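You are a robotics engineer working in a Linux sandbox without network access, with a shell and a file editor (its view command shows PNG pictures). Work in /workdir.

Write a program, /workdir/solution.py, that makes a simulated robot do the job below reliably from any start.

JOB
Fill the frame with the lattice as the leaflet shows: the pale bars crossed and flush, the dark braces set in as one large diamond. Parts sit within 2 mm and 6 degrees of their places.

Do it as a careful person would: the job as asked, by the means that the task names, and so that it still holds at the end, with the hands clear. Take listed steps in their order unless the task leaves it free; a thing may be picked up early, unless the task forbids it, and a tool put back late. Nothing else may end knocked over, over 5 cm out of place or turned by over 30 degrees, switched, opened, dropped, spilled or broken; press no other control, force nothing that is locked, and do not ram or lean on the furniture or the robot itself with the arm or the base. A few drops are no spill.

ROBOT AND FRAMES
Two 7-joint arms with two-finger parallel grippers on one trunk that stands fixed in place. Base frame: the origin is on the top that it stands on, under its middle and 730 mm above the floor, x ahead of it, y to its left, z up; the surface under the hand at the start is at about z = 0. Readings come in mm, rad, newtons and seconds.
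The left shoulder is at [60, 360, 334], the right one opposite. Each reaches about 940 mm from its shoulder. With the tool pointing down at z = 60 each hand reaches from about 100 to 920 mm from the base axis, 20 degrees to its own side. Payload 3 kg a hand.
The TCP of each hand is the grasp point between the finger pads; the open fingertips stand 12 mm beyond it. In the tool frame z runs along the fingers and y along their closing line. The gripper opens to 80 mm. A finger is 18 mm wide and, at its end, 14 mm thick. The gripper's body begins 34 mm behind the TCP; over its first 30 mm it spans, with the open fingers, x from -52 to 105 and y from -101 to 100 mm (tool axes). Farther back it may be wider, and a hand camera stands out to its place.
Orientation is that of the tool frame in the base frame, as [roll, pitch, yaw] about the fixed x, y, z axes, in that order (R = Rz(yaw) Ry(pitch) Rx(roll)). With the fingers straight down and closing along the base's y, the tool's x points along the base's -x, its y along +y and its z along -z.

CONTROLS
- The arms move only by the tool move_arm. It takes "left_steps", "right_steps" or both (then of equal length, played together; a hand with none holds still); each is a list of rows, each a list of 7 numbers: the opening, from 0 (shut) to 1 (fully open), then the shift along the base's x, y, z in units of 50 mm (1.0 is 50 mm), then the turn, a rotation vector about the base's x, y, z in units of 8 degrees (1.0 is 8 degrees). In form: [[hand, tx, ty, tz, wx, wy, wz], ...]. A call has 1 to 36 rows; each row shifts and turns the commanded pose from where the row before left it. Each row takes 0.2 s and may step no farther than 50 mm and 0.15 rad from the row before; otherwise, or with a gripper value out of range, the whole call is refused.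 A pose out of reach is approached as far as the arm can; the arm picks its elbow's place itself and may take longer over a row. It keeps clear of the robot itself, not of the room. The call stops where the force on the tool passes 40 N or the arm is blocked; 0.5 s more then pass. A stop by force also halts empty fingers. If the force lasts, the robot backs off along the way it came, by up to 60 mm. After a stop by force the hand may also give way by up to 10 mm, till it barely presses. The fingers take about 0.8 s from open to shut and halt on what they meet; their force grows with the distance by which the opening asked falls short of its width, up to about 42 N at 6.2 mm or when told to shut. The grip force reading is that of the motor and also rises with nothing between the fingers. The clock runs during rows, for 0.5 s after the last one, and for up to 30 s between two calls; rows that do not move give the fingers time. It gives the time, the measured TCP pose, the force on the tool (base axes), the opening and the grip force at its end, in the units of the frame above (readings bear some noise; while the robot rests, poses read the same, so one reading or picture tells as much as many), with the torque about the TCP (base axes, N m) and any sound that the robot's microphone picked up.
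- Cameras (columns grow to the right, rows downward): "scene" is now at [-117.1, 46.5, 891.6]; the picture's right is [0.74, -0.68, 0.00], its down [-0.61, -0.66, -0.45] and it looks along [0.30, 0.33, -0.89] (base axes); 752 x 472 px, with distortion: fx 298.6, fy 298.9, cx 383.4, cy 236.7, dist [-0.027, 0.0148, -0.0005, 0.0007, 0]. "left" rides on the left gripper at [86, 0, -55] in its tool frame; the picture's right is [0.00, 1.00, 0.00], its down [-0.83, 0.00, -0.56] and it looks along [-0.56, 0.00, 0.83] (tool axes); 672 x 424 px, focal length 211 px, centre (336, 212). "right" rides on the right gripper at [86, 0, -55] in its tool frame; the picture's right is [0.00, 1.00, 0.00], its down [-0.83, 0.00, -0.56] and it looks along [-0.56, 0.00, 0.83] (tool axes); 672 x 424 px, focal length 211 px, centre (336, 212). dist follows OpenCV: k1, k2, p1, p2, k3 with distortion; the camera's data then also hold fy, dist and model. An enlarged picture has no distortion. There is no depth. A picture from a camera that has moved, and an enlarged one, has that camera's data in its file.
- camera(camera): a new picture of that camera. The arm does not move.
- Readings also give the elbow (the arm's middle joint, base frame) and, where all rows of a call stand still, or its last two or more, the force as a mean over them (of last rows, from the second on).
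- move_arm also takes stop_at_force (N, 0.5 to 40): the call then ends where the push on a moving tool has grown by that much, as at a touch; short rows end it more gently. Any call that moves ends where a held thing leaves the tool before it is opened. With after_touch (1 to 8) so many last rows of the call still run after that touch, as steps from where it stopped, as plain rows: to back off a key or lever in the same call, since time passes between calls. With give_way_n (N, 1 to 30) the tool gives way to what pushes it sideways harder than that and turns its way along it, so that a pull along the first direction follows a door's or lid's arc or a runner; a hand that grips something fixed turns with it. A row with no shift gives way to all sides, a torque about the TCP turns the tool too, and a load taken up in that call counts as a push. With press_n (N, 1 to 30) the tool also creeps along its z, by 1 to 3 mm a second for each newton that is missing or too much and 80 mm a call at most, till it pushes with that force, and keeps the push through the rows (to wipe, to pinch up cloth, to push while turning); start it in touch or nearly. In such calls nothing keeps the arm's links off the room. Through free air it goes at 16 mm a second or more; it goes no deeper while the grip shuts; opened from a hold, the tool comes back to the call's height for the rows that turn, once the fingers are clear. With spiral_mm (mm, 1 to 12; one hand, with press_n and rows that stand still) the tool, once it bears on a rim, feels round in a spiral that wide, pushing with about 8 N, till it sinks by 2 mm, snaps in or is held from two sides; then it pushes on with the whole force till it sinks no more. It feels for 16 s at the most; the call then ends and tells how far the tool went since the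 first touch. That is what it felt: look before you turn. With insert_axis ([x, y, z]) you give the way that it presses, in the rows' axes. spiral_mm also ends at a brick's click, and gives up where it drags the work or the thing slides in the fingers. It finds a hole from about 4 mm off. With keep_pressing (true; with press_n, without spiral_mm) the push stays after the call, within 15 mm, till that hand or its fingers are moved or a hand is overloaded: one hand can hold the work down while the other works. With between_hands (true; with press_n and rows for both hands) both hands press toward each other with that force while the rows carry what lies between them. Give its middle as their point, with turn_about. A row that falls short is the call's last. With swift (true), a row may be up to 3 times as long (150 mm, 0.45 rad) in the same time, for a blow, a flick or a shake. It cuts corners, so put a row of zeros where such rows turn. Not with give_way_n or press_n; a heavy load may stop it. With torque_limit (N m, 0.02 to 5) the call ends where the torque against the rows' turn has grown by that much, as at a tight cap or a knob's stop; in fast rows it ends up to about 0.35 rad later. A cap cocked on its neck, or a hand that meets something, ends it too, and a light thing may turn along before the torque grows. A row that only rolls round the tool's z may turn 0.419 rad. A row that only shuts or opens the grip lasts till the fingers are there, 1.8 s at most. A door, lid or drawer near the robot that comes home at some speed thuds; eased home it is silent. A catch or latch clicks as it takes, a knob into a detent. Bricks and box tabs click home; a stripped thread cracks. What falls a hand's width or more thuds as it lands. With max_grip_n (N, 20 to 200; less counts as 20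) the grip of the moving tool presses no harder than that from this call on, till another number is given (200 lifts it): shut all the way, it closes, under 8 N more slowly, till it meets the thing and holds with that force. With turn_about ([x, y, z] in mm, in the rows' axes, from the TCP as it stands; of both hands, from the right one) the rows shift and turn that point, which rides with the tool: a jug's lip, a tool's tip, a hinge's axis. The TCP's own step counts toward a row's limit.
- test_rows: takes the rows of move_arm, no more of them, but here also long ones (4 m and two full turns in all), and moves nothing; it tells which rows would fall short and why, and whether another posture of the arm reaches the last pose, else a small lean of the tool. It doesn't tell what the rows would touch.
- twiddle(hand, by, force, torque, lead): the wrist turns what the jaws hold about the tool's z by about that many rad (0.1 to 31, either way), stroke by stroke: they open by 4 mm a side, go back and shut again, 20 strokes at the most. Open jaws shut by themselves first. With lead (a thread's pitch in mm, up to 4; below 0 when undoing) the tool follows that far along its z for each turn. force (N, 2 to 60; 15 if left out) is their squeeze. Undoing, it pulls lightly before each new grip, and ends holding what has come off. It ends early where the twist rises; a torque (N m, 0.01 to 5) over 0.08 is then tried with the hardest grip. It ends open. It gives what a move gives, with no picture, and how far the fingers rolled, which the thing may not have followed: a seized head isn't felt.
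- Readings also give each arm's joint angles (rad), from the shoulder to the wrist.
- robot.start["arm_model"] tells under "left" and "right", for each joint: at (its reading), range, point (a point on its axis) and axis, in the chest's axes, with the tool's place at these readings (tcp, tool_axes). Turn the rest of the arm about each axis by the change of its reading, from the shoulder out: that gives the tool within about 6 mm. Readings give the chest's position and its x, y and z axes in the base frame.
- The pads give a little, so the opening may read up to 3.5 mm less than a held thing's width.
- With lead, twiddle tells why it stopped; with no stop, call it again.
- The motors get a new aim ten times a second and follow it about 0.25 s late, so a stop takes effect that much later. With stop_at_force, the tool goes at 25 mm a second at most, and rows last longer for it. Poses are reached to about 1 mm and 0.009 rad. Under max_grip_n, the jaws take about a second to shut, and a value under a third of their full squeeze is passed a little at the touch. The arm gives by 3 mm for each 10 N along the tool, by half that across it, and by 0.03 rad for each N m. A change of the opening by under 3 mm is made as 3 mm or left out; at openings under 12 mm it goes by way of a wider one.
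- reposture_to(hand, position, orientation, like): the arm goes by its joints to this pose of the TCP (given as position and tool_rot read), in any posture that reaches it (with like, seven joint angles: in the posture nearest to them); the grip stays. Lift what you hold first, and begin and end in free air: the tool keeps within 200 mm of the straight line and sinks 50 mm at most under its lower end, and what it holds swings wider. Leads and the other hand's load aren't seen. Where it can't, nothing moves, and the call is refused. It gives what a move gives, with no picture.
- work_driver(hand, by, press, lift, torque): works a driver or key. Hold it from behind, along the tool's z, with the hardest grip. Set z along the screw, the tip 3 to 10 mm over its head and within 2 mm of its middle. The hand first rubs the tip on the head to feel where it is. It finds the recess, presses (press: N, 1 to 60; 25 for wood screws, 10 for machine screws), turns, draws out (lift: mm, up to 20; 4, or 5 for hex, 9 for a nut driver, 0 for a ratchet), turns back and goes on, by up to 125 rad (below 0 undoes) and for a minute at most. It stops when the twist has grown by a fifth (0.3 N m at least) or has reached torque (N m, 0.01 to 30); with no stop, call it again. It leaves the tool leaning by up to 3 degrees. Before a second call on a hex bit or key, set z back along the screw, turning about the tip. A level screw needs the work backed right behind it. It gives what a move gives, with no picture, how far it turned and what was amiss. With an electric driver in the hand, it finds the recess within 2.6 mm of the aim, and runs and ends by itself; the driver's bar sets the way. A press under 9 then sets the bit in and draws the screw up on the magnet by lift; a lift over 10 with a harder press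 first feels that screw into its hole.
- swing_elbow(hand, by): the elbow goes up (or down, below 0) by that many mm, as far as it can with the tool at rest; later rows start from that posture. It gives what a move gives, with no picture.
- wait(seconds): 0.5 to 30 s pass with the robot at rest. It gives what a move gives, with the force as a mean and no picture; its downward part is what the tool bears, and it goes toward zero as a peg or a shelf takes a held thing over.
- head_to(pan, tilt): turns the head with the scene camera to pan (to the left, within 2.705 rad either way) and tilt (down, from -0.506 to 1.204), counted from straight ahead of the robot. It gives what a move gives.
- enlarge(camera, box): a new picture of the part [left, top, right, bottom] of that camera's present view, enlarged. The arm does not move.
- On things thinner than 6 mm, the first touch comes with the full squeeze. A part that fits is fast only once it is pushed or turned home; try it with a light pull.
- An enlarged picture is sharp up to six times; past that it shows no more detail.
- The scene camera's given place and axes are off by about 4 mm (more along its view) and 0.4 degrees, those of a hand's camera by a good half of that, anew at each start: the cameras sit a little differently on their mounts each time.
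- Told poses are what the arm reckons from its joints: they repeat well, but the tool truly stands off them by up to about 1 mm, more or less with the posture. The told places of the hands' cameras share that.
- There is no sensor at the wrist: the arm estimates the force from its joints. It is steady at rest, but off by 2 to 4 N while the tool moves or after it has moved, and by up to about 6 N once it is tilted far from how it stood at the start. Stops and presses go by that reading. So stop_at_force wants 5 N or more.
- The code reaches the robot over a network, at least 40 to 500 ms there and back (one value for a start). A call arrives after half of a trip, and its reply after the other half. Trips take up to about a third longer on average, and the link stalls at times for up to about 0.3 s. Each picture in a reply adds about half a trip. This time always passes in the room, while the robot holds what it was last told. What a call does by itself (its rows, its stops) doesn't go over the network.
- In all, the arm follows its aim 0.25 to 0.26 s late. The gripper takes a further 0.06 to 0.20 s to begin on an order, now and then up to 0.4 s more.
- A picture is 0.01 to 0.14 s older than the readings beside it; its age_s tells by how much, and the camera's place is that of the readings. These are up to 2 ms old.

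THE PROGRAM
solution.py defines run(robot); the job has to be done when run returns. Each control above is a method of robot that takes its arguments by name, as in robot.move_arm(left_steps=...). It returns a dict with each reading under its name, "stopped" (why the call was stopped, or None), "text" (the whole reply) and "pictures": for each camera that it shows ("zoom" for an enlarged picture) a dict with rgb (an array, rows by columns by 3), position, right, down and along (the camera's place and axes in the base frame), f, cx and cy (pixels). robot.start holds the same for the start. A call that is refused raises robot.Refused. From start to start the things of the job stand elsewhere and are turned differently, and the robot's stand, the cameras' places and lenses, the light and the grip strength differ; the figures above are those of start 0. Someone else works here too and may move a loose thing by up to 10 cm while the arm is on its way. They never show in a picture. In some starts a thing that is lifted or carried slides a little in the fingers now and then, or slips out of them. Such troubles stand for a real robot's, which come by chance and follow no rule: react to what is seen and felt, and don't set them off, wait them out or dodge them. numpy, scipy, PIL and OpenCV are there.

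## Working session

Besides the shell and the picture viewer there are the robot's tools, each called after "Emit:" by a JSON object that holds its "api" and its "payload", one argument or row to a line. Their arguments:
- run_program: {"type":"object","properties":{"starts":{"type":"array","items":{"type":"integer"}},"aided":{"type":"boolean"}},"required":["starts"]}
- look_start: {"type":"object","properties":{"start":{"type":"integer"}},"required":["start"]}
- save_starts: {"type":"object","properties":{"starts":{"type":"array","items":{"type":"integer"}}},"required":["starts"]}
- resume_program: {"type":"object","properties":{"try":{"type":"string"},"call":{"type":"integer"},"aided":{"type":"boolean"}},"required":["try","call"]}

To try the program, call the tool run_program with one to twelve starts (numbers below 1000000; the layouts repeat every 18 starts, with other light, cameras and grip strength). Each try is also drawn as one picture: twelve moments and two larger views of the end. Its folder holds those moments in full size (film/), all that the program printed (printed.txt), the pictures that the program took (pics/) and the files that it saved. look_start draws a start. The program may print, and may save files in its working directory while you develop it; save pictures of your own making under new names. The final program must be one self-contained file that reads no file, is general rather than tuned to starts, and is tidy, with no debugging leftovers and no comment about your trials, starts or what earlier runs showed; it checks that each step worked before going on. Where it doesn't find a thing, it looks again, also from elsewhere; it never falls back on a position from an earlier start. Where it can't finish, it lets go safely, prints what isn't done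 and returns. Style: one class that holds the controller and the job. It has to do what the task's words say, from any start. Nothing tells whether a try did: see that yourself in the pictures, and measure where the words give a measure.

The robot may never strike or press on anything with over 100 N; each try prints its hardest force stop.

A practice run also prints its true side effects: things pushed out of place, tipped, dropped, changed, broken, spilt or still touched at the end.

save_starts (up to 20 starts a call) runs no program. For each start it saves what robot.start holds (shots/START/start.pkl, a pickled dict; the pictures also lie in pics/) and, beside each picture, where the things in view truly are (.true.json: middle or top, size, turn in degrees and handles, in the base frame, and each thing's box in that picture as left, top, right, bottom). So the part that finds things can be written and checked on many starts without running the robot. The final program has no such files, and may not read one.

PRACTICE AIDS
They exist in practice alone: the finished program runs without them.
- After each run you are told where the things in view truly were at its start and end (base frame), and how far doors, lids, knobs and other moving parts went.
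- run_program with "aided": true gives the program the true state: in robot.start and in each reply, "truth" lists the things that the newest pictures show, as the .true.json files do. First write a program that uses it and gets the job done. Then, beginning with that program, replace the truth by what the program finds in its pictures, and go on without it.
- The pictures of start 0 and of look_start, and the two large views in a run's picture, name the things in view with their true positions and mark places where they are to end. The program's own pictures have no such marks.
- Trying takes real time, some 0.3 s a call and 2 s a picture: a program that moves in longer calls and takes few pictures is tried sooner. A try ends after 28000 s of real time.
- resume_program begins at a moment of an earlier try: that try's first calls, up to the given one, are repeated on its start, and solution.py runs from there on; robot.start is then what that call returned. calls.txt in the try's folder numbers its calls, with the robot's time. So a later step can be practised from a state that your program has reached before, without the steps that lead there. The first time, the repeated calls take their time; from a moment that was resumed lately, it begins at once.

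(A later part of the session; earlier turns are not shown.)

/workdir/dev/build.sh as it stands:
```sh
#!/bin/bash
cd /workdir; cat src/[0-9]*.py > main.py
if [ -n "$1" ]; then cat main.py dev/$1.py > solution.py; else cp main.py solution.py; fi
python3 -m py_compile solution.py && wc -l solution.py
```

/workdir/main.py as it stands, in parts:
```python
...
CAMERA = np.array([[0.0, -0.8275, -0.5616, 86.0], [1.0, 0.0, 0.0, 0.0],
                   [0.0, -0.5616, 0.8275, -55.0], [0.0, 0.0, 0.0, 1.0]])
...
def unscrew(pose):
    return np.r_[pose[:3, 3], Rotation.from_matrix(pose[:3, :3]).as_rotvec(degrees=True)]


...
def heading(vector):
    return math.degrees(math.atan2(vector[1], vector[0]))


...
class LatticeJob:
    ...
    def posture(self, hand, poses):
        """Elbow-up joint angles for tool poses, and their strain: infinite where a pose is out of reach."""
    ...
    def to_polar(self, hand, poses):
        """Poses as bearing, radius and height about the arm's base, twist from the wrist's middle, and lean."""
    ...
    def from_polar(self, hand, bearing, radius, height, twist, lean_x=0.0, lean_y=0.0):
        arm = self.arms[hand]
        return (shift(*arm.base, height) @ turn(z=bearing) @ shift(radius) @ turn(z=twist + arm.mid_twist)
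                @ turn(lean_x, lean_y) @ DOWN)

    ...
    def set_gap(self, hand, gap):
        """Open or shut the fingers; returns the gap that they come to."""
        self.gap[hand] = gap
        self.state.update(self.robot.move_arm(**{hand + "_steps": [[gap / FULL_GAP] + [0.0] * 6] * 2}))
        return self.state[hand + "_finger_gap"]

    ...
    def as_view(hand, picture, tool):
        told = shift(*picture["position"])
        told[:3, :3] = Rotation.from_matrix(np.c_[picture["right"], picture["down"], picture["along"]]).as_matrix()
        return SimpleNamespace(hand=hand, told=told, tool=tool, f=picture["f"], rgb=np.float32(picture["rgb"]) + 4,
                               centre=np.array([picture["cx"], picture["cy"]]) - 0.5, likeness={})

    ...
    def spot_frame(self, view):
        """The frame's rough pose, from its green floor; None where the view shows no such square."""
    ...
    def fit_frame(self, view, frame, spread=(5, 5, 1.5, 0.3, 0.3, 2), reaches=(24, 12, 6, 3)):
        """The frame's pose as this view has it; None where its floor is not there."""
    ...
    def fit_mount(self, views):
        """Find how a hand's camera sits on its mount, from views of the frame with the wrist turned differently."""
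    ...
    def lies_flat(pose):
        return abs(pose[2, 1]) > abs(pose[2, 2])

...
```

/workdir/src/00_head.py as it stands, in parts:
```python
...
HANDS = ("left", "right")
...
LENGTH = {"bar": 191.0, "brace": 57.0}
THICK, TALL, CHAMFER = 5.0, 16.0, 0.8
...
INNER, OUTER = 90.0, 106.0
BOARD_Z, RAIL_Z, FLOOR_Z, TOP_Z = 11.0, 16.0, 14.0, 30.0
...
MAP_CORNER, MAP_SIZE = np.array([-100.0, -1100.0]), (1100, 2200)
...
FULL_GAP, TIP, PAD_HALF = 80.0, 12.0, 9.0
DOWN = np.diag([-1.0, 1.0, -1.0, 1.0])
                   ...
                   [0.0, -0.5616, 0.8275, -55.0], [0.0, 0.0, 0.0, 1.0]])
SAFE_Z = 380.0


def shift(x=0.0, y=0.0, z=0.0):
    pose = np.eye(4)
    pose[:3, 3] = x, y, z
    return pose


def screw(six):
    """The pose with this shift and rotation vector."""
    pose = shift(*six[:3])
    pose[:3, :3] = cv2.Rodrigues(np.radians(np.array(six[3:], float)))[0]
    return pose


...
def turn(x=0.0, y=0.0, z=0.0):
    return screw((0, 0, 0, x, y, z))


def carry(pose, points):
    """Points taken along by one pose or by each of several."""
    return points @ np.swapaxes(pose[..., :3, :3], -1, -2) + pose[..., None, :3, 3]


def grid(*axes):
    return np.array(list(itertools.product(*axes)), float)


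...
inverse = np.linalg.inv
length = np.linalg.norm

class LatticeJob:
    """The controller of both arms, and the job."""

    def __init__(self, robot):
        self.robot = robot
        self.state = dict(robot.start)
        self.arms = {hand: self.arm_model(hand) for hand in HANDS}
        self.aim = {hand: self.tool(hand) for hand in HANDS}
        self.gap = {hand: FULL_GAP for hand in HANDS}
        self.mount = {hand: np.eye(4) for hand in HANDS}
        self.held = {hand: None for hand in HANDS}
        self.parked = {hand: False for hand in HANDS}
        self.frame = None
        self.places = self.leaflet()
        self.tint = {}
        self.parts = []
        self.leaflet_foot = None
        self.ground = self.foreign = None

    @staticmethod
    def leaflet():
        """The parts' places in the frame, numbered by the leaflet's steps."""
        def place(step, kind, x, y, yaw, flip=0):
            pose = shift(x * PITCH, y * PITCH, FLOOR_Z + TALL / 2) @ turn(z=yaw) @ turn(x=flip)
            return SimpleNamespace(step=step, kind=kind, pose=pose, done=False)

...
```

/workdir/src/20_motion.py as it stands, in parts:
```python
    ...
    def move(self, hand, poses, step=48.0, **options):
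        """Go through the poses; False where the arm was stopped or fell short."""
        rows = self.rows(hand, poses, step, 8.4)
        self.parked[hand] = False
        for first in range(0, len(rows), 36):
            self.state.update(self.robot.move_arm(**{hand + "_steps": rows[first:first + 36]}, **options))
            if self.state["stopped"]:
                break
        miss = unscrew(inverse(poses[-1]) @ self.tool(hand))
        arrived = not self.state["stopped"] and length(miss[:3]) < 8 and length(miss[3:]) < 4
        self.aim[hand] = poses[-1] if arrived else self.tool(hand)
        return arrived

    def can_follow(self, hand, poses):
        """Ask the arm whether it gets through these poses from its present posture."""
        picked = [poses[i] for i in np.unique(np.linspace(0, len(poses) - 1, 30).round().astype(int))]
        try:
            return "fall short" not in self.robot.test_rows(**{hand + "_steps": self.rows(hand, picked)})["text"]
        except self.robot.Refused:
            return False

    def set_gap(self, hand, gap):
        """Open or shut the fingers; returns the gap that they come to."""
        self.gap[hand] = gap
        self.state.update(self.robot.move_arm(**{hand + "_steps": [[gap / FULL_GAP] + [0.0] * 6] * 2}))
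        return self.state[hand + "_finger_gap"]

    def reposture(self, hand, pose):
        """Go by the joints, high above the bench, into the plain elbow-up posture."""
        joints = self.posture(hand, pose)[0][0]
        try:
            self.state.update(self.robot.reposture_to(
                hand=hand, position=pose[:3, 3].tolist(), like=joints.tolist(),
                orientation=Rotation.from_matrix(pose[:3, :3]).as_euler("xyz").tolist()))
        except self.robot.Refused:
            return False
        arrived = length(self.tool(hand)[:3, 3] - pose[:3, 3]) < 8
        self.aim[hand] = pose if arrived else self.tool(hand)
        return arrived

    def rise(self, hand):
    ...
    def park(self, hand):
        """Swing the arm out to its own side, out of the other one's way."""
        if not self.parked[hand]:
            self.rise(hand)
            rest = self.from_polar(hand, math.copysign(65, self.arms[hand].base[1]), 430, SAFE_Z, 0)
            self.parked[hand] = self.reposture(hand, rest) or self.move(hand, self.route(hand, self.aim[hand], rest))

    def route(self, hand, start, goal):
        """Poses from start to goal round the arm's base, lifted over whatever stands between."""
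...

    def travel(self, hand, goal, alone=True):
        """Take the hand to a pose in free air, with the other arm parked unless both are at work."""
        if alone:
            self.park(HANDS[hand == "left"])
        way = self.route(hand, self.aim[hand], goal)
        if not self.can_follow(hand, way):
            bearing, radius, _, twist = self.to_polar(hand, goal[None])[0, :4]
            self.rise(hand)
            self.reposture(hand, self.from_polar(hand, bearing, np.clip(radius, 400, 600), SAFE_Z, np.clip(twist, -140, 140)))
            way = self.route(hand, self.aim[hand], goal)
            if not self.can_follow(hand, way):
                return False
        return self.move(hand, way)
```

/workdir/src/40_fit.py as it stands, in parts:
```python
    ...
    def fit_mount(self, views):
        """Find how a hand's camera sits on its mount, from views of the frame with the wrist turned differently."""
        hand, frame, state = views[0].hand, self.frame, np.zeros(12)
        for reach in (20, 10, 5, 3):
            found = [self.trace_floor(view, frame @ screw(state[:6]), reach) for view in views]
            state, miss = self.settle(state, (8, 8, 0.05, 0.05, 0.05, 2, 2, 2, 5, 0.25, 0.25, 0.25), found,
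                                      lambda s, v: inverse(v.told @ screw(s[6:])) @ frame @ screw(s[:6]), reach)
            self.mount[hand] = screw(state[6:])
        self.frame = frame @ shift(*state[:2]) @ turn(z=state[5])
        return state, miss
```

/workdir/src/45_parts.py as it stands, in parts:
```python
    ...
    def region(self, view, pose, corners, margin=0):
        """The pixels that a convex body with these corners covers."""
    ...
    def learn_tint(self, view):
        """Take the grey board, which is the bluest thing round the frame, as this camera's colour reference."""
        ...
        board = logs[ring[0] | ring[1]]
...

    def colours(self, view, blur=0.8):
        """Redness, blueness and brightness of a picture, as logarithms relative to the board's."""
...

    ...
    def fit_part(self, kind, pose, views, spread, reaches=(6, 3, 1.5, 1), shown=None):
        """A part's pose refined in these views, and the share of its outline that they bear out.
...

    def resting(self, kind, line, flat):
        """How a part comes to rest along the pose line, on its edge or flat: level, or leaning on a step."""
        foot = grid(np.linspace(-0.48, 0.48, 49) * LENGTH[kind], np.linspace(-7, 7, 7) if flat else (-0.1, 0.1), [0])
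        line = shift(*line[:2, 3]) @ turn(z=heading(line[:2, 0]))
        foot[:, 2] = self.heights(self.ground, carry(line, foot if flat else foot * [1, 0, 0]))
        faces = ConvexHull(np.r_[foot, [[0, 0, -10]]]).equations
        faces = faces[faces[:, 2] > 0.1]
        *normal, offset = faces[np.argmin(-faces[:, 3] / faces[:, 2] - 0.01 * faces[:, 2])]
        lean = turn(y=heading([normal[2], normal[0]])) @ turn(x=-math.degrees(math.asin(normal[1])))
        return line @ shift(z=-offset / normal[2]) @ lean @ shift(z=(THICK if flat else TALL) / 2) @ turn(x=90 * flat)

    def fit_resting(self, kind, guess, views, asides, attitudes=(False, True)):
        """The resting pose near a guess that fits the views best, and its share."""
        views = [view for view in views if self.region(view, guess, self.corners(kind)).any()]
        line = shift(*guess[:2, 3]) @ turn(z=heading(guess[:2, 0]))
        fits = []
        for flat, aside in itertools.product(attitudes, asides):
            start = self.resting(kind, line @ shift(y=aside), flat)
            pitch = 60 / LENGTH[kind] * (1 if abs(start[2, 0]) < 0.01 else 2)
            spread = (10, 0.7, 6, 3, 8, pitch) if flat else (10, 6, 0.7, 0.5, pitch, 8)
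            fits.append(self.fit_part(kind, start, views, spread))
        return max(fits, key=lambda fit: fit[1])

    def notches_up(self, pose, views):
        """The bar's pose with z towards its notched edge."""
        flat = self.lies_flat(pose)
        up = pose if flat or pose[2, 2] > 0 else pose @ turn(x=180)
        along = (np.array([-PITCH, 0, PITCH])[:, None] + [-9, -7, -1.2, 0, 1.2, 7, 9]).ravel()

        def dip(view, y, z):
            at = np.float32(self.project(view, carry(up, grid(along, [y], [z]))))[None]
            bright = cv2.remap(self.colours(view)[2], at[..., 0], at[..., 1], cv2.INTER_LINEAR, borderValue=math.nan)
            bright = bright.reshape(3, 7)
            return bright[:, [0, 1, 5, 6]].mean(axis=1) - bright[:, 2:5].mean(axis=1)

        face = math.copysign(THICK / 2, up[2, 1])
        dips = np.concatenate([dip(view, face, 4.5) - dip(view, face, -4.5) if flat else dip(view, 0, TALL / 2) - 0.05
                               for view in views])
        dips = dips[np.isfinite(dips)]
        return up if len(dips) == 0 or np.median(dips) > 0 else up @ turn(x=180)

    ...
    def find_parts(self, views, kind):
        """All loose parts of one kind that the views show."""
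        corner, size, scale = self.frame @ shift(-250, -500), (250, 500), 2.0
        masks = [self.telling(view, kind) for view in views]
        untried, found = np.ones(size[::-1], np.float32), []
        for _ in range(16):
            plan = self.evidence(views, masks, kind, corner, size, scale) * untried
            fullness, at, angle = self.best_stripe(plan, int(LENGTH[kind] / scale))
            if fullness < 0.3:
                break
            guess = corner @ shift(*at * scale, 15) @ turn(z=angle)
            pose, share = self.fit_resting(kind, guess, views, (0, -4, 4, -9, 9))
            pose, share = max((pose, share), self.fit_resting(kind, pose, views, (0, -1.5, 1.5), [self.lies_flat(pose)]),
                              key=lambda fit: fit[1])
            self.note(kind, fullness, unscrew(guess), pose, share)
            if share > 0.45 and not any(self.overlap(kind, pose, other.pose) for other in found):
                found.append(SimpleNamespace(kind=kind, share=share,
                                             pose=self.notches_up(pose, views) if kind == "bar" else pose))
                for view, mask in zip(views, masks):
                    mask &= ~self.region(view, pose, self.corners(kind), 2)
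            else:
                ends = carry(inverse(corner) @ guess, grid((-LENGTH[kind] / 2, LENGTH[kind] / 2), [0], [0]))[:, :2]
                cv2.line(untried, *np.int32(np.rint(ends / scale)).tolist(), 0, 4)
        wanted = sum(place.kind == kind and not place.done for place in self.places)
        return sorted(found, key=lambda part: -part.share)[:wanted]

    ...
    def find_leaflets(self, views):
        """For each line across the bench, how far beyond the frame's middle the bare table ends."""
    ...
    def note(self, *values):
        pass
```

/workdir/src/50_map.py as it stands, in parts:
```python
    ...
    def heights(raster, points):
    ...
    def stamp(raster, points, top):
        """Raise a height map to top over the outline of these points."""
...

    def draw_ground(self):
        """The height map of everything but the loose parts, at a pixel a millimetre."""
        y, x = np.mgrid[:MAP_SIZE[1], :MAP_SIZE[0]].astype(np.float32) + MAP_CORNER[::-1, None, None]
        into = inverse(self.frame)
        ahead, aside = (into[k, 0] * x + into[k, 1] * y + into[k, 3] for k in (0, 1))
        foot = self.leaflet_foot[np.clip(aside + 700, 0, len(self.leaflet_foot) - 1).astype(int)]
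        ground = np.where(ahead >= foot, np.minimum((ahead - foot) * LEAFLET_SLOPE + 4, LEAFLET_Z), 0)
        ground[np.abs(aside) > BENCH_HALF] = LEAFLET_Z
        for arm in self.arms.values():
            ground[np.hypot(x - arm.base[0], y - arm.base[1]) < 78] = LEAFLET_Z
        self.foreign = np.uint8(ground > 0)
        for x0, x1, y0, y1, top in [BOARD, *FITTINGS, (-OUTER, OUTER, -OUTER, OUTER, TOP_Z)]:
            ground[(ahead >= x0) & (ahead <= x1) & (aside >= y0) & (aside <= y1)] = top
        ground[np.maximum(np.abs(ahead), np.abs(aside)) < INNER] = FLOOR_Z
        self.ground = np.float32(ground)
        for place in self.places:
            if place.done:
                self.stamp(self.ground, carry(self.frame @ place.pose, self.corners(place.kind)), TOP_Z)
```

```bash
cd /workdir
python3 - <<'EOF'
import re
def sub(f,a,b):
    s=open(f).read(); assert a in s,(f,a); open(f,'w').write(s.replace(a,b))
H='src/00_head.py'
sub(H,'''SAFE_Z = 380.0
''','''SAFE_Z, HOVER = 380.0, 45.0
AHEAD, WIDE = [176, 0, 496, 262], [116, 0, 556, 278]  # parts of a hand camera's picture that the fingers leave free

# What each further handling of a part costs in planning.
RELAY, HAND_OVER = 20.0, 25.0
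''')
sub(H,'''class LatticeJob:
''','''class Surprise(Exception):
    """A step did not work out, so the bench has to be looked over anew."""


class LatticeJob:
''')
sub(H,'''        self.gap = {hand: FULL_GAP for hand in HANDS}
''','''        self.readings = {hand: 1 for hand in HANDS}
        self.gap = {hand: FULL_GAP for hand in HANDS}
''')
sub(H,'''        self.frame = None
        self.places = self.leaflet()
        self.tint = {}
        self.parts = []
        self.leaflet_foot = None
        self.ground = self.foreign = None
''','''        self.tint = {}
        self.finger_points, self.body_points = self.hand_shape()
        self.grips = {(kind, flat): self.grip_table(kind, flat) for kind in LENGTH for flat in (False, True)}
        self.refused = []
        self.frame = None
        self.places = self.leaflet()
        self.parts = []
        self.surveys = 0
        self.leaflet_foot = self.foreign = None
        self.ground = self.tight = self.wide = np.zeros(MAP_SIZE[::-1], np.float32)
''')
M='src/20_motion.py'
sub(M,'''        """Go through the poses; False where the arm was stopped or fell short."""
''','''        """Go through the poses; False where the arm was stopped or fell short.

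        After a stop the commanded pose is known only roughly, so it is averaged from the readings that follow.
        """
''')
sub(M,'''        self.aim[hand] = poses[-1] if arrived else self.tool(hand)
        return arrived
''','''        if not arrived:
            self.aim[hand], self.readings[hand] = self.tool(hand), 0
        elif length(self.state[hand + "_force"]) < 6 and not options:
            self.readings[hand] += 1
            self.aim[hand] = poses[-1] @ screw(miss / self.readings[hand])
        else:
            self.aim[hand] = poses[-1]
        self.check_hold(hand)
        return arrived

    def check_hold(self, hand):
        held = self.held[hand]
        if held and not -3.6 < self.state[hand + "_finger_gap"] - held.width < 2.5:
            self.held[hand] = None
            raise Surprise(f"the {hand} hand does not hold its {held.kind}")
''')
sub(M,'''        self.aim[hand] = pose if arrived else self.tool(hand)
        return arrived
''','''        self.aim[hand], self.readings[hand] = (pose, 1) if arrived else (self.tool(hand), 0)
        self.check_hold(hand)
        return arrived
''')
sub(M,'''        """Open or shut the fingers; returns the gap that they come to."""
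''','')
sub(M,'''        return self.state[hand + "_finger_gap"]

    def reposture''','''
    def reposture''')
s=open(M).read()
i=s.index('    def travel(')
s=s[:i]+'''    def travel(self, hand, goal, then=(), alone=True):
        """Take the hand to a pose in free air, from which it can go on through the poses then.

        The other arm is parked first, unless both are at work. What the arm can't do is kept out of later plans.
        """
        if alone:
            self.park(HANDS[hand == "left"])
        way = self.route(hand, self.aim[hand], goal)
        if not self.can_follow(hand, way, then):
            bearing, radius, _, twist = self.to_polar(hand, goal[None])[0, :4]
            bearing = bearing if alone else math.copysign(20, self.arms[hand].base[1])
            self.rise(hand)
            self.reposture(hand, self.from_polar(hand, bearing, np.clip(radius, 400, 600), SAFE_Z, np.clip(twist, -140, 140)))
            way = self.route(hand, self.aim[hand], goal)
            if not self.can_follow(hand, way, then):
                self.refused.append((hand, [goal, *then][-1]))
                return False
        if not self.move(hand, way):
            self.refused.append((hand, [goal, *then][-1]))
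            raise Surprise(f"the {hand} arm was held up on its way")
        return True

'''
s=s.replace('''    def can_follow(self, hand, poses):
        """Ask the arm whether it gets through these poses from its present posture."""
        picked = [poses[i] for i in np.unique(np.linspace(0, len(poses) - 1, 30).round().astype(int))]
''','''    def can_follow(self, hand, way, then):
        """Ask the arm whether it gets through these poses from its present posture."""
        picked = [way[i] for i in np.unique(np.linspace(0, len(way) - 1, 30).round().astype(int))] + list(then)
''')
open(M,'w').write(s)
F='src/40_fit.py'
sub(F,'''        self.frame = frame @ shift(*state[:2]) @ turn(z=state[5])
        return state, miss
''','''        self.frame = frame @ shift(*state[:2]) @ turn(z=state[5])
        return np.mean(np.abs(miss) < 2.0) > 0.6
''')
P='src/50_map.py'
sub(P,'''    def draw_ground(self):
        """The height map of everything but the loose parts, at a pixel a millimetre."""
''','''    def draw_ground(self):
        """Draw the height map of everything but the loose parts, at a pixel a millimetre."""
''')
open(P,'a').write('''        self.draw_parts()

    def draw_parts(self):
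        """Add the loose parts, with a tight margin for the fingers and a wide one for the rest of the hand."""
        raster = self.ground.copy()
        for part in self.parts:
            corners = carry(part.pose, self.corners(part.kind))
            self.stamp(raster, corners, corners[:, 2].max())
        self.tight, self.wide = (cv2.dilate(raster, np.ones((size, size), np.uint8)) for size in (3, 13))

    @staticmethod
    def hand_shape():
        """Points on the shut fingers, and on the hand's body with its camera and the wrist."""
        finger = np.concatenate([grid(np.linspace(-PAD_HALF, PAD_HALF, 5), np.linspace(0.01, thick, 4), [z])
                                 for z, thick in ((TIP, 14), (4, 16.5), (-8, 20.5), (-22, 25))])
        body = [grid(xs, np.linspace(-101, 101, 18), [z])
                for xs, z in (((-15, -5, 5, 15), -34), ((-27, 27), -60), ((-31, 31), -100))]
        body += [grid([x], (-14, 0, 14), [z]) for x, z in ((97, -49), (109, -70), (86, -56), (74, -63), (50, -70))]
        body += [grid((-52, -41, -30), np.linspace(-35, 35, 7), (-45, -83))]
        body += [carry(turn(z=angle), grid([55], [0], (-110, -160, -210, -260))) for angle in range(0, 360, 30)]
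        return np.r_[finger, finger * [1, -1, 1]], np.concatenate(body)

    def fingers(self, gaps):
        return self.finger_points + np.sign(self.finger_points) * [0, 0.5, 0] * np.reshape(gaps, (-1, 1, 1))

    def sunk(self, raster, poses, points):
        """For each pose, how deep the deepest of its points lies in a height map."""
        points = carry(poses, points)
        return (self.heights(raster, points) - points[..., 2]).max(axis=-1)

    def footprint(self, kind, flat, margin=0.0):
        """Points over a part's underside, in axes that have z up however it lies."""
        half, side, below = LENGTH[kind] / 2, (TALL if flat else THICK) / 2, (THICK if flat else TALL) / 2
        return grid(*(np.linspace(-size, size, int(size / 2) + 2) for size in (half + margin / 2, side + margin)), [-below])

    def lift_needed(self, hand, poses):
        points, held = np.r_[self.fingers(self.gap[hand])[0], self.body_points], self.held[hand]
        if held:
            points = np.r_[points, carry(held.seat, self.footprint(held.kind, held.flat))]
        return np.maximum(self.sunk(self.wide, poses, points) + 15, 0)

''')
EOF
cat > src/60_plan.py <<'EOF'
    # ------------------------------------------------------------------ planning

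    @staticmethod
    def seat(pose):
        """A part's pose turned about its length so that z is up, however it lies."""
        return max((pose @ turn(x=angle) for angle in (0, 90, 180, 270)), key=lambda turned: turned[2, 2])

    @staticmethod
    def grip_table(kind, flat):
        """All the ways to take a part from above, as tool poses in its seat's axes.

        With a skewed approach, the shutting fingers turn the part into the grip. A brace can also be taken by its ends.
        """
        width, height = (TALL, THICK) if flat else (THICK, TALL)
        depth = THICK - 0.7 if flat else 12.0 if kind == "bar" else 7.0
        spots = (0, 23, 46, 69, 84) if kind == "bar" else (0, 13, 19)
        rows = []
        for pitch, flip, play in itertools.product((0, -12, 12, -25, 25, -35, 35), (0, 180), (13.0, 7.0)):
            lean = math.radians(pitch)
            tips = shift(z=height / 2 - depth + PAD_HALF * abs(math.sin(lean))) @ turn(z=flip, y=0) @ turn(y=pitch) @ DOWN
            tool, cost = tips @ shift(z=-TIP), (pitch / 25) ** 2 + (1.0 if play < 10 else 0.0)
            for spot, skew in itertools.product({*spots, *(-spot for spot in spots)}, (0, -25, 25, -45, 45)):
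                twist = math.radians(abs(skew))
                gap = width / math.cos(twist) + 2 * (PAD_HALF + depth * abs(math.tan(lean))) * math.tan(twist) + play
                grip = shift(spot) @ tool
                off_centre = abs(spot) / LENGTH[kind]
                rows.append((shift(spot) @ turn(z=skew) @ tool, grip, gap, width, abs(skew) + 0.0,
                             cost + 4 * off_centre ** 2 * 4 + abs(skew) / 8))
            for aside in (0.0, -3.5, 3.5) if kind == "brace" else ():
                lowest = PAD_HALF * np.sign(pitch) * (1 if flip else -1) if flat else 0.0
                grip = turn(z=90) @ shift(aside - lowest) @ tool
                rows.append((grip, grip, LENGTH[kind] + play, LENGTH[kind], 0.0, cost + 2 + abs(aside) / 3))
        names = ("approach", "grip", "gap", "width", "skew", "cost")
        table = SimpleNamespace(**{name: np.array(column) for name, column in zip(names, zip(*rows))})
        table.slack = 0.8 if flat else depth - 4.0
        return table

    def reach(self, hand, tools, gaps, slack):
        """Tool poses raised till the fingers clear all things, and their costs.

        The cost is infinite where that takes more than slack, where the body is in the way, or out of reach.
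        """
        rise = np.maximum(self.sunk(self.tight, tools, self.fingers(gaps)) + 0.6, 0)
        tools = tools.copy()
        tools[:, 2, 3] += rise
        good = (rise <= slack) & (self.sunk(self.wide, tools, self.body_points) < -3)
        for other, pose in self.refused:
            if other == hand:
                good &= length((tools - pose)[:, :3] * [70, 70, 70, 1], axis=(1, 2)) > 30
        cost = np.full(len(tools), np.inf)
        if good.any():
            cost[good] = 2 * self.posture(hand, tools[good])[1]
        return tools, cost, rise

    def insertions(self, hand, places, grips):
        """For each grip, the cheapest way to one of these places: its cost, the place, and the part's seat there."""
        kind = places[0].kind
        tips = carry(grips, np.array([[0, 0, TIP]]))[:, 0]
        upright = (np.abs(grips[:, 1, 1]) > 0.99) & (grips[:, 2, 2] < -0.87)
        near_end = LENGTH[kind] / 2 - tips[:, 0] * np.sign(grips[:, 0, 0])
        fit = upright & (np.abs(tips[:, 0]) < (75 if kind == "bar" else 8)) & (near_end < 85)
        ways = [(place, self.frame @ self.seat(place.pose) @ turn(z=yaw)) for place in places for yaw in (0, 180)]
        costs = np.full((len(ways), len(grips)), np.inf)
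        for k, (_, seat) in enumerate(ways if fit.any() else []):
            costs[k, fit] = self.reach(hand, seat @ grips[fit], 15.0, 1.0 if kind == "bar" else 10.0)[1]
        return costs.min(axis=0), [ways[k] for k in costs.argmin(axis=0)]

    @staticmethod
    def taking_spots(kind, grips):
        """For grips on a flat part, where along it the other hand can take it over; nan where it can't."""
        away = -np.sign(grips[:, 0, 2])
        spots = carry(grips, np.array([[0, 0, TIP]]))[:, 0, 0] - away * (27 if kind == "brace" else 45)
        leaning = (np.abs(np.abs(grips[:, 0, 2]) - 0.42) < 0.08) & (np.abs(grips[:, 1, 1]) > 0.99)
        return np.where(leaning & (np.abs(spots) < LENGTH[kind] / 2 - 11), spots, math.nan)

    def onward(self, hand, places, flat):
        """For each grip of the table, the cost of what is still to do once a part is held so."""
        table = self.grips[places[0].kind, flat]
        if flat:
            return np.where(np.isnan(self.taking_spots(places[0].kind, table.grip)), RELAY, 0) + HAND_OVER + RELAY
        cost = np.full(len(table.cost), RELAY)
        square = table.skew == 0
        cost[square] = np.minimum(self.insertions(hand, places, table.grip[square])[0], RELAY)
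        return cost

    def suits(self, part, place):
        """Whether a part can go to a place as it is, or once it is stood up."""
        return part.kind == place.kind and (part.kind == "brace" or part.pose[2, 2] * place.pose[2, 2] > -0.7)

    def grasps(self, hand, part, rows=slice(None)):
        """Tool poses that take a part where it is with these rows of the grip table, their costs, and their rise."""
        flat = self.lies_flat(part.pose)
        table, seat = self.grips[part.kind, flat], self.seat(part.pose)
        tools, cost, rise = self.reach(hand, seat @ table.approach[rows], table.gap[rows], table.slack)
        turned = tools @ inverse(table.grip[rows])
        swept = self.sunk(self.ground, turned, self.footprint(part.kind, flat)) + rise
        shut = self.sunk(self.ground, tools, self.fingers(table.width[rows] + 2))
        cost[(shut > 0) | (table.skew[rows] > 0) & (swept > 1.5)] = np.inf
        return tools, cost + table.cost[rows] + rise / 2, rise

    def plan(self, places):
        """The cheapest grasp of any part that suits these places; None if there is none."""
        parts = [part for part in self.parts if self.suits(part, places[0])]
        plans = []
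        for hand, flat in itertools.product(HANDS, {self.lies_flat(part.pose) for part in parts}):
            onward = self.onward(hand, places, flat)
            for part in parts:
                if self.lies_flat(part.pose) == flat:
                    _, cost, rise = self.grasps(hand, part)
                    cost += np.where(rise > 3, np.maximum(onward, RELAY), onward)
                    row = int(np.argmin(cost))
                    plans.append(SimpleNamespace(cost=cost[row] + 10 * part.tries, hand=hand, part=part, row=row))
        return min((plan for plan in plans if plan.cost < np.inf), key=lambda plan: plan.cost, default=None)

    def free_seats(self, kind, flat):
        """Seats on bare, level board or table, with room round them for the fingers."""
        spots = carry(self.frame, grid(np.arange(-200, 150, 25), np.arange(-500, 501, 25), [0]))
        spots = spots[np.abs(carry(inverse(self.frame), spots)[:, :2]).max(axis=1) > OUTER]
        spots[:, 2] = self.heights(self.ground, spots)
        spots = spots[(spots[:, 2] <= BOARD_Z) & (self.heights(self.wide, spots) == spots[:, 2])]
        seats = np.tile([turn(z=yaw) for yaw in range(0, 360, 30)], (len(spots), 1, 1))
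        seats[:, :3, 3] = np.repeat(spots, 12, axis=0) + [0, 0, (THICK if flat else TALL) / 2]
        under = carry(seats, self.footprint(kind, flat, 8.0))
        level = (self.heights(self.wide, under) < under[..., 2] + 0.1) & (self.heights(self.ground, under) > under[..., 2] - 0.1)
        return seats[level.all(axis=1)]

    def prospects(self, seats, places, flat):
        """For each seat, the cost of taking a part from there to one of the places, by the best few grips."""
        table, best = self.grips[places[0].kind, flat], np.full(len(seats), 100.0)
        for hand in HANDS:
            ahead = self.onward(hand, places, flat) + table.cost
            for row in np.argsort(ahead)[:4]:
                _, cost, rise = self.reach(hand, seats @ table.approach[row], table.gap[row], 0.8)
                best = np.minimum(best, cost + ahead[row])
        return best

    def resting_place(self, hand, places):
        """The tool pose that sets the held part down where it is best taken on from; None if there is none."""
        held = self.held[hand]
        seats = self.free_seats(held.kind, held.flat)
        tools, cost, _ = self.reach(hand, seats @ inverse(held.seat), held.width + 12, 2.5)
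        cost += length(seats[:, :2, 3] - self.aim[hand][:2, 3], axis=1) / 200
        good = np.flatnonzero(cost < np.inf)
        if len(good) == 0:
            return None
        good = good[::1 + len(good) // 500]
        return seats[good[np.argmin(cost[good] + self.prospects(seats[good], places, held.flat))]] @ inverse(held.seat)

    def meeting(self, giver, place):
        """Tool poses for the giver and the taker of the flat part in hand, so that it ends standing as place needs."""
        held, taker = self.held[giver], HANDS[giver == "left"]
        grip = inverse(held.seat)
        spot, away = self.taking_spots(held.kind, grip[None])[0], -np.sign(grip[0, 2])
        rolls = [roll for roll in (90, -90) if held.kind == "brace" or (turn(x=-roll) @ held.own)[2, 2] * place.pose[2, 2] > 0]
        options = []
        for roll, yaw, tilt, x, y in itertools.product(rolls, range(0, 360, 20), (35, 45, 55), (300, 360, 420), (-150, -75, 0, 75, 150)):
            seat = shift(x, y, 110) @ turn(z=yaw) @ turn(x=-math.copysign(tilt, roll))
            taken = turn(x=roll) @ shift(spot, 0, 0.5) @ turn(z=90 + 90 * away) @ turn(y=25) @ DOWN @ shift(z=-TIP)
            options.append((seat @ grip, seat @ taken, roll))
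        gives, takes, rolls = (np.array(column) for column in zip(*options))
        apart = (takes - gives)[:, 1, 2] * np.sign(self.arms[giver].base[1])
        over_frame = np.abs(carry(inverse(self.frame), gives[:, :3, 3])[:, :2]).max(axis=1) < OUTER + 40
        cost = self.reach(giver, gives, 30.0, 0.0)[1] + self.reach(taker, takes, 24.0, 0.0)[1] - 2 * apart + 3 * over_frame
        best = np.argmin(np.where(apart > 0.5, cost, np.inf))
        return (gives[best], takes[best], rolls[best]) if cost[best] < np.inf and apart[best] > 0.5 else None

EOF
```

```text
(no output)
```

```bash
cd /workdir; python3 - <<'EOF'
def sub(f,a,b):
    s=open(f).read(); assert a in s,(f,a); open(f,'w').write(s.replace(a,b))
P='src/60_plan.py'
sub(P,"turn(z=flip, y=0)","turn(z=flip)")
sub(P,"(1 if flip else -1)","(-1 if flip else 1)")
sub(P,"abs(skew) + 0.0,\n                             cost + 4 * off_centre ** 2 * 4 + abs(skew) / 8))","abs(skew),\n                             cost + 16 * off_centre ** 2 + abs(skew) / 8))")
Q='src/45_parts.py'
s=open(Q).read()
i=s.index('    def resting('); j=s.index('    def notches_up(')
s=s[:i]+'''    def resting(self, kind, line, flat):
        """The ways a part may rest along the pose line, on its edge or flat: leaning on a step, or level."""
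        foot = grid(np.linspace(-0.48, 0.48, 49) * LENGTH[kind], np.linspace(-7, 7, 7) if flat else (-0.1, 0.1), [0])
        line = shift(*line[:2, 3]) @ turn(z=heading(line[:2, 0]))
        foot[:, 2] = self.heights(self.ground, carry(line, foot if flat else foot * [1, 0, 0]))
        faces = ConvexHull(np.r_[foot, [[0, 0, -10]]]).equations
        faces = faces[faces[:, 2] > 0.1]
        *normal, offset = faces[np.argmin(-faces[:, 3] / faces[:, 2] - 0.01 * faces[:, 2])]
        lean = turn(y=heading([normal[2], normal[0]])) @ turn(x=-math.degrees(math.asin(normal[1])))
        bases = [shift(z=-offset / normal[2]) @ lean] * (normal[2] > 0.8)
        bases += [shift(z=foot[:, 2].min())] * (np.ptp(foot[:, 2]) > 0)
        return [line @ base @ shift(z=(THICK if flat else TALL) / 2) @ turn(x=90 * flat) for base in bases]

    def fit_resting(self, kind, guess, views, asides, attitudes=(False, True)):
        """The resting pose near a guess that fits the views best, and its share."""
        views = [view for view in views if self.region(view, guess, self.corners(kind)).any()]
        line = shift(*guess[:2, 3]) @ turn(z=heading(guess[:2, 0]))
        fits = []
        for flat, aside in itertools.product(attitudes, asides):
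            for start in self.resting(kind, line @ shift(y=aside), flat):
                pitch = 60 / LENGTH[kind] * (1 if abs(start[2, 0]) < 0.01 else 2)
                spread = (10, 0.7, 6, 3, 8, pitch) if flat else (10, 6, 0.7, 0.5, pitch, 8)
                fits.append(self.fit_part(kind, start, views, spread))
        return max(fits, key=lambda fit: fit[1])

'''+s[j:]
s=s.replace("share > 0.45 and","share > 0.5 and").replace("kind=kind, share=share,\n","kind=kind, share=share, tries=0,\n")
s=s.replace("[shift(z=-offset / normal[2]) @ lean] * (normal[2] > 0.8)","[shift(z=-offset / normal[2]) @ lean] if normal[2] > 0.8 else []")
s=s.replace("        bases += [shift(z=foot[:, 2].min())] * (np.ptp(foot[:, 2]) > 0)\n","        if np.ptp(foot[:, 2]) > 0:\n            bases.append(shift(z=foot[:, 2].min()))\n")
open(Q,'w').write(s)
EOF
cat > src/55_survey.py <<'EOF'
    # -------------------------------------------------------------- looking round

    def look_from(self, place, turns, box=None, hands=HANDS):
        """A picture with a hand's camera at this place, by the arm and the turn of the tool that suit best."""
        poses = np.array([shift(*place) @ spin @ DOWN @ shift(*-CAMERA[:3, 3]) for spin in turns])
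        options = [(strain + 0.3 * self.parked[hand] + 0.1 * k, hand, poses[k])
                   for hand in hands for k, strain in enumerate(self.posture(hand, poses)[1])]
        for cost, hand, pose in sorted(options, key=lambda option: option[0]):
            if cost < np.inf and self.travel(hand, pose):
                return self.photo(hand, box)
        return None

    def find_frame(self):
        """Look for the frame from high above, from one place after another; gives the view that shows it."""
        for place in ((300, 100, 500), (330, 300, 450), (330, -150, 450), (360, 500, 450), (330, -400, 450)):
            view = self.look_from(place, [turn(y=15), turn(z=-45) @ turn(y=15), turn(z=45) @ turn(y=15)])
            frame = view and self.spot_frame(view)
            if frame is not None:
                self.frame = frame
                return view
        return None

    def calibrate(self, hand):
        """Look at the frame with the wrist turned four ways, to learn the camera's seat and colours."""
        bearing, radius = self.to_polar(hand, (self.frame @ DOWN)[None])[0, :2]
        for height in (200, 230):
            poses = [self.from_polar(hand, bearing, np.clip(radius, 350, 720), height, twist) for twist in (-120, -40, 40, 120)]
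            views = [self.photo(hand, [126, 0, 546, 265]) for pose in poses if self.travel(hand, pose)]
            if len(views) > 2 and self.fit_mount(views):
                self.learn_tint(views[1])
                return True
        return False

    def survey(self):
        """Look along the whole board and find the loose parts; each survey looks from other places than the last."""
        stagger, height = (1, -1)[self.surveys % 2], 260 + 25 * (self.surveys % 3)
        self.surveys += 1
        turns = [turn(z=yaw) @ turn(y=19) for yaw in (-90, 90)]
        spots = carry(self.frame, np.array([(27 - 30 * stagger * (-1) ** k, 130 * k, height) for k in range(-3, 4)]))
        views = [self.look_from(spot, turns, WIDE) for spot in spots[::-1 if self.parked["right"] else 1]]
        views = [view for view in views if view]
        for view in views:
            if length(view.told[:2, 3] - self.frame[:2, 3]) < 100:
                self.follow_frame(view)
        if self.leaflet_foot is None:
            self.find_leaflets(views + [self.overview])
        self.parts = []
        self.draw_ground()
        self.parts = [part for kind in LENGTH for part in self.find_parts(views, kind)]
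        self.draw_parts()

    def follow_frame(self, view):
        """Keep up with the frame, should it have slid."""
        seen = self.fit_frame(view, self.frame)
        if seen is not None and length(unscrew(inverse(self.frame) @ seen)[[0, 1, 5]] * [1, 1, 2]) > 2:
            self.frame = shift(*seen[:2, 3]) @ turn(z=heading(seen[:2, 0]))
            return True
        return False

EOF
cat > src/70_skills.py <<'EOF'
    # ------------------------------------------------------------------ handling

    def lower(self, hand, pose, force):
        """Go down to a pose gently; gives by how much a touch ended it early."""
        self.move(hand, [pose], step=4.0, stop_at_force=force)
        return self.tool(hand)[2, 3] - pose[2, 3] if self.state["stopped"] else 0.0

    def lift(self, hand, height=HOVER):
        self.move(hand, [shift(z=min(height, 6)) @ self.aim[hand], shift(z=height) @ self.aim[hand]], step=12.0)

    def ease_into(self, hand, pose):
        """Come to a pose from a little way off, since the arm leaves out very small moves."""
        return self.move(hand, [shift(z=4) @ pose @ turn(1, 1, 1), pose], step=12.0)

    def look_at(self, hand, part):
        """Refine a part's pose from just above it; False where it is not there any more."""
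        flat = self.lies_flat(part.pose)
        spread = (5, 0.3, 5, 0.5, 4, 0.3) if flat else (5, 5, 0.3, 0.3, 0.3, 4)
        view = self.photo(hand, WIDE)
        pose, share = max((self.fit_part(part.kind, part.pose, [view], spread, reaches) for reaches in ((6, 3, 1.5, 1), (2, 1))),
                          key=lambda fit: fit[1])
        self.note("look", part.kind, unscrew(inverse(part.pose) @ pose), share)
        if share < 0.4:
            return False
        part.pose = pose
        self.draw_parts()
        return True

    def pick(self, plan):
        """Take the planned part and lift it; False where the plan has to be made anew."""
        hand, part, row = plan.hand, plan.part, [plan.row]
        flat = self.lies_flat(part.pose)
        table = self.grips[part.kind, flat]
        self.gap[hand] = table.gap[plan.row]
        (pose,), *_ = self.grasps(hand, part, row)
        if not self.travel(hand, shift(z=HOVER) @ pose, then=[pose]):
            return False
        part.tries += 1
        if not self.look_at(hand, part):
            raise Surprise(f"a {part.kind} is not where it was")
        (pose,), (cost,), _ = self.grasps(hand, part, row)
        if cost == np.inf:
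            part.tries -= 0.7
            return False
        self.ease_into(hand, shift(z=22) @ pose)
        if self.lower(hand, pose, 8) > 2.5:
            raise Surprise(f"the fingers met something above a {part.kind}")
        self.set_gap(hand, 0.0)
        nominal = inverse(table.grip[plan.row])
        actual = nominal @ table.approach[plan.row] @ inverse(self.tool(hand)) @ self.seat(part.pose) if False else None
        seat = self.seat(part.pose)
        slid = unscrew(inverse(self.tool(hand)) @ seat @ table.approach[plan.row])
        self.held[hand] = SimpleNamespace(kind=part.kind, flat=flat, width=table.width[plan.row], own=inverse(seat) @ part.pose,
                                          seat=screw(slid * [1, 0, 1, 0, 1, 0]) @ nominal, square=table.skew[plan.row] == 0)
        self.parts.remove(part)
        self.draw_parts()
        self.check_hold(hand)
        self.lift(hand)
        return True

    def let_go(self, hand, gap):
        self.held[hand] = None
        self.set_gap(hand, gap)

    def set_down(self, hand, places):
        """Stand or lay the held part on a free spot, where it can be taken with a better grip."""
        held = self.held[hand]
        for _ in range(4):
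            pose = self.resting_place(hand, places)
            if pose is not None and self.travel(hand, shift(z=HOVER) @ pose, then=[pose]):
                break
        else:
            raise Surprise(f"there is no way to set down a {held.kind}")
        self.move(hand, [shift(z=12) @ pose], step=12.0, stop_at_force=10)
        early = self.lower(hand, shift(z=-4) @ pose, 6) - 4
        self.let_go(hand, held.width + 12)
        self.lift(hand)
        if early > 6:
            raise Surprise(f"a {held.kind} was set down on something")
        self.parts.append(SimpleNamespace(kind=held.kind, pose=pose @ held.seat @ held.own, tries=0))
        self.draw_parts()

    def hand_over(self, giver, place):
        """Pass a flat part to the other hand, which takes it by its faces; gives the hand that then holds it."""
        held, taker = self.held[giver], HANDS[giver == "left"]
        for _ in range(4):
            meeting = self.meeting(giver, place)
            if meeting is None:
                break
            give, take, roll = meeting
            self.gap[taker] = 24.0
            if not self.travel(giver, give) or not self.travel(taker, take @ shift(z=-90), then=[take], alone=False):
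                continue
            if not self.move(taker, [take @ shift(z=-25), take], step=10.0, stop_at_force=8):
                self.move(taker, [take @ shift(z=-90)])
                break
            self.set_gap(taker, 0.0)
            if not 2 < self.state[taker + "_finger_gap"] < THICK + 2:
                self.set_gap(taker, 24.0)
                self.move(taker, [take @ shift(z=-90)])
                break
            seat = inverse(take) @ give @ held.seat @ turn(x=roll)
            self.held[taker] = SimpleNamespace(kind=held.kind, flat=False, width=THICK, seat=seat,
                                               own=turn(x=-roll) @ held.own, square=False)
            self.let_go(giver, 30.0)
            self.move(giver, [give @ shift(z=-20), give @ shift(z=-90)], step=15.0)
            return taker
        return giver

    def measure(self, hand):
        """From above the frame: the frame's pose and the held part's seat in the hand, out of one picture."""
        held, view = self.held[hand], self.photo(hand, AHEAD)
        frame = self.fit_frame(view, self.frame, (3, 3, 0.7, 0.15, 0.15, 1), (30, 15, 8, 4))
        if frame is None:
            raise Surprise("the frame is not where it was")
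        expected = view.tool @ held.seat
        seat, share = self.fit_part(held.kind, expected, [view], (2, 0.5, 0.4, 0.3, 0.3, 0.5), (3, 1.5, 0.8, 0.5),
                                    shown=lambda points: carry(held.seat, points)[:, 0] > PAD_HALF + 3)
        self.note("measure", unscrew(inverse(self.frame) @ frame), unscrew(inverse(expected) @ seat), share)
        return frame, inverse(view.tool) @ seat, share

    def insert(self, hand, places):
        """Set the held part into one of these places and press it flush; False where it is still in the hand."""
        held = self.held[hand]
        (cost,), ((place, target),) = self.insertions(hand, places, inverse(held.seat)[None])
        if cost == np.inf or held.flat or not held.square:
            return False
        pose = target @ inverse(held.seat)
        (end,), _, (proud,) = self.reach(hand, pose[None], 15.0, 10.0)
        if not self.travel(hand, shift(z=HOVER) @ pose, then=[end]):
            return False
        target = inverse(self.frame) @ target
        for _ in range(3):
            self.ease_into(hand, shift(z=TALL + 5) @ pose)
            frame, seat, share = self.measure(hand)
            pose = frame @ target @ inverse(seat)
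            self.ease_into(hand, shift(z=TALL + 3) @ pose)
            early = self.lower(hand, shift(z=proud) @ pose, 10)
            self.note("insert", early, unscrew(inverse(pose) @ self.tool(hand)), self.state[hand + "_force"])
            if early < 2:
                break
            self.lift(hand, TALL + 8 - early - proud)
        else:
            self.lift(hand, 25)
            return False
        self.let_go(hand, 15.0)
        self.lift(hand, 20 - proud)
        self.press(hand, place, frame @ target, pose)
        return True

    def press(self, hand, place, seat, pose):
        """Push a part down with the shut fingertips, and feel whether it is flush."""
        along = carry(inverse(seat) @ pose, np.array([[0, 0, TIP]]))[0, 0] if place.kind == "bar" else 0.0
        edge = -PAD_HALF * np.clip(pose[2, 0] * 20, -1, 1)
        touch = pose.copy()
        touch[:3, 3] = carry(seat, np.array([[along, 0, TALL / 2]]))[0] - pose[:3, :3] @ [edge, 0, TIP]
        self.move(hand, [shift(z=11) @ touch])
        self.set_gap(hand, 0.0)
        self.lower(hand, shift(z=-6) @ touch, 30)
        proud, push = self.tool(hand)[2, 3] - touch[2, 3], self.state[hand + "_force"][2]
        self.note("press", proud, push)
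        self.lift(hand)
        if abs(proud) > 1.6:
            raise Surprise(f"a {place.kind} is not flush")
        place.done = True
        self.draw_ground()

EOF
sed -i '/actual = nominal @/d' src/70_skills.py
cat > src/80_job.py <<'EOF'
    # ------------------------------------------------------------------- the job

    def advance(self, places):
        """Bring one part into one of these places, or a step nearer to that."""
        plan = self.plan(places)
        self.note("plan", plan and (plan.hand, plan.part.kind, unscrew(plan.part.pose), plan.row, plan.cost))
        if plan is None:
            raise Surprise(f"no {places[0].kind} is within reach")
        if not self.pick(plan):
            return
        hand = plan.hand
        if self.held[hand].flat:
            hand = self.hand_over(hand, places[0])
        if not self.insert(hand, places):
            self.set_down(hand, places)

    def free_hands(self):
        """Put down whatever is held, right where it is, and draw the hands back."""
        for hand in HANDS:
            held = self.held[hand]
            if held:
                self.lower(hand, shift(z=-self.aim[hand][2, 3]) @ self.aim[hand], 6)
                self.let_go(hand, held.width + 12)
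            if not self.parked[hand]:
                self.gap[hand] = max(self.gap[hand], self.state[hand + "_finger_gap"] + 10 * (self.state[hand + "_finger_gap"] > 2))
                self.lift(hand)

    def fill(self, step):
        """Do one step of the leaflet; False where that does not succeed."""
        setbacks = 0
        for _ in range(40):
            places = [place for place in self.places if place.step == step and not place.done]
            if not places or setbacks > 6:
                return not places
            try:
                self.advance(places)
            except Surprise as surprise:
                print(f"Looking again: {surprise}.")
                setbacks += 1
                self.free_hands()
                self.survey()
        return False

    def run(self):
        for hand in HANDS:
            self.park(hand)
        self.overview = self.find_frame()
        if self.overview and all(self.calibrate(hand) for hand in HANDS):
            self.survey()
            all(self.fill(step) for step in sorted({place.step for place in self.places}))
        for hand in HANDS:
            self.park(hand)
        missing = [place.kind for place in self.places if not place.done]
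        print(f"Not done: {missing.count('bar')} bars and {missing.count('brace')} braces are not in." if missing else "Done.")

EOF
cat > dev/h_survey.py <<'EOF'

import pickle, builtins
_log=open("log.txt","w")
def print(*a,**k): builtins.print(*a,file=_log,flush=True)
class Dev(LatticeJob):
    data=[]
    def photo(self,hand,box=None):
        r=self.robot.camera(camera=hand) if box is None else self.robot.enlarge(camera=hand,box=box)
        p=list(r['pictures'].values())[0]
        self.data.append(dict(tag='wide' if box is None else 'sur' if box==WIDE else 'cal',hand=hand,pic=p,truth=r.get('truth'),tool=self.tool(hand)))
        return self.as_view(hand,p,self.tool(hand))
    def fill(self,step):
        pickle.dump(self.data,open('data.pkl','wb'))
        pickle.dump({k:getattr(self,k) for k in ('frame','parts','leaflet_foot','mount','tint')},open('job.pkl','wb'))
        print(self.state['time'],len(self.data),len(self.parts),self.refused)
        return False
def run(robot): Dev(robot).run()
EOF
dev/build.sh h_survey; python3 dev/t_survey.py
```

```text
1226 solution.py
0 n [6, 8] t 0.3 6.6 16
    brace rej 0.34 0.41 [314.9   9.2  18.9  -1.4  -0.2  -0.1] err [-21.1 -13.8  -0.1] 7.6 0 tilt 0
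1 n [6, 8] t 0.3 11.5 24
    bar rej 0.51 0.48 [308.1 462.5  12.8   0.4  -0.   89.3] err [ -17.9 -157.5   -6.2] -89.6 -89 tilt 180
    bar rej 0.48 0.48 [308.1 462.5  12.8   0.4  -0.   89.3] err [ -17.9 -157.5   -6.2] -89.6 -89 tilt 180
    bar rej 0.37 0.44 [406.  353.5  20.8  90.4   0.4 124.4] err [  -4.  -266.5    1.8] 0.4 -56 tilt 180
    brace OK  0.92 0.64 [472.9 254.1   8.3 103.2   0.2  -0.1] err [-0.1  1.1  0.3] 2.2 0 tilt 0
    brace OK  0.87 0.6 [473.9 366.1   1.9  94.7  -0.8  92.2] err [ 1.9  0.1 -1.1] -1.3 2 tilt 90
2 n [6, 8] t 0.2 5.7 14
5 n [6, 8] t 0.2 6.5 15
    brace OK  0.95 0.97 [ 529.2 -475.1    2.3   68.4    0.2   94.6] err [-0.8  0.9 -0.7] -0.6 5 tilt 90
7 n [6, 8] t 0.3 6.4 15
    brace OK  0.96 0.54 [197.3 -10.3   7.6  90.5  -0.2   0. ] err [ 0.3  0.7 -0.4] -0.5 0 tilt 0
11 n [6, 8] t 0.3 7.7 20
    brace rej 0.43 0.56 [ 287.1 -391.5   19.   178.8   -0.1   -0. ] err [-35.9  11.5   4. ] 83.8 16 tilt 16
    brace rej 0.37 0.53 [ 359.1 -391.7   19.   178.7    0.2   -0. ] err [36.1 11.3  4. ] 83.7 16 tilt 16
    brace rej 0.33 0.44 [ 234.9 -391.1   18.7 -178.1    0.2   -0.1] err [-12.1  -3.1  -0.3] -39.1 0 tilt 0
14 n [6, 8] t 0.3 7.1 16
    bar OK  0.88 0.71 [201.5 277.   19.4  91.3   0.1   0.1] err [ 0.5 -2.   0.4] -0.7 0 tilt 0
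    brace OK  0.95 0.88 [ 188.5 -145.1   10.6   41.    13.5   77. ] err [ 0.5 -1.1  1.6] -1.0 2 tilt 101
    brace OK  0.86 0.91 [ 327.  -337.6   21.2   28.9    4.3    0.3] err [-0.   0.4  2.2] 0.9 -4 tilt 0
    brace rej 0.38 0.51 [ 260.9 -391.7   18.7   -0.4   -0.2    0.1] err [11.9 -6.7 -0.3] 40.6 0 tilt 0
    brace rej 0.32 0.55 [ 318.7 -391.6   18.9    0.    -0.1    0. ] err [ -8.3 -53.6  -0.1] -28.0 0 tilt 0
15 n [6, 8] t 0.3 6.6 15
    brace OK  0.95 0.75 [ 531.1 -172.7    7.4   48.8   -7.3   91.1] err [-2.9  1.3  4.4] -3.2 1 tilt 90
    brace rej 0.31 0.43 [ 317.4 -291.2   18.8  178.2    0.1   -0.1] err [  7.4 -29.2  -0.2] -64.8 0 tilt 0
16 n [6, 8] t 0.3 6.5 14
    bar OK  0.92 0.92 [177.5 470.7   9.4  68.8   3.4 -93.6] err [0.5 0.7 0.4] -0.2 -5 tilt 99
```

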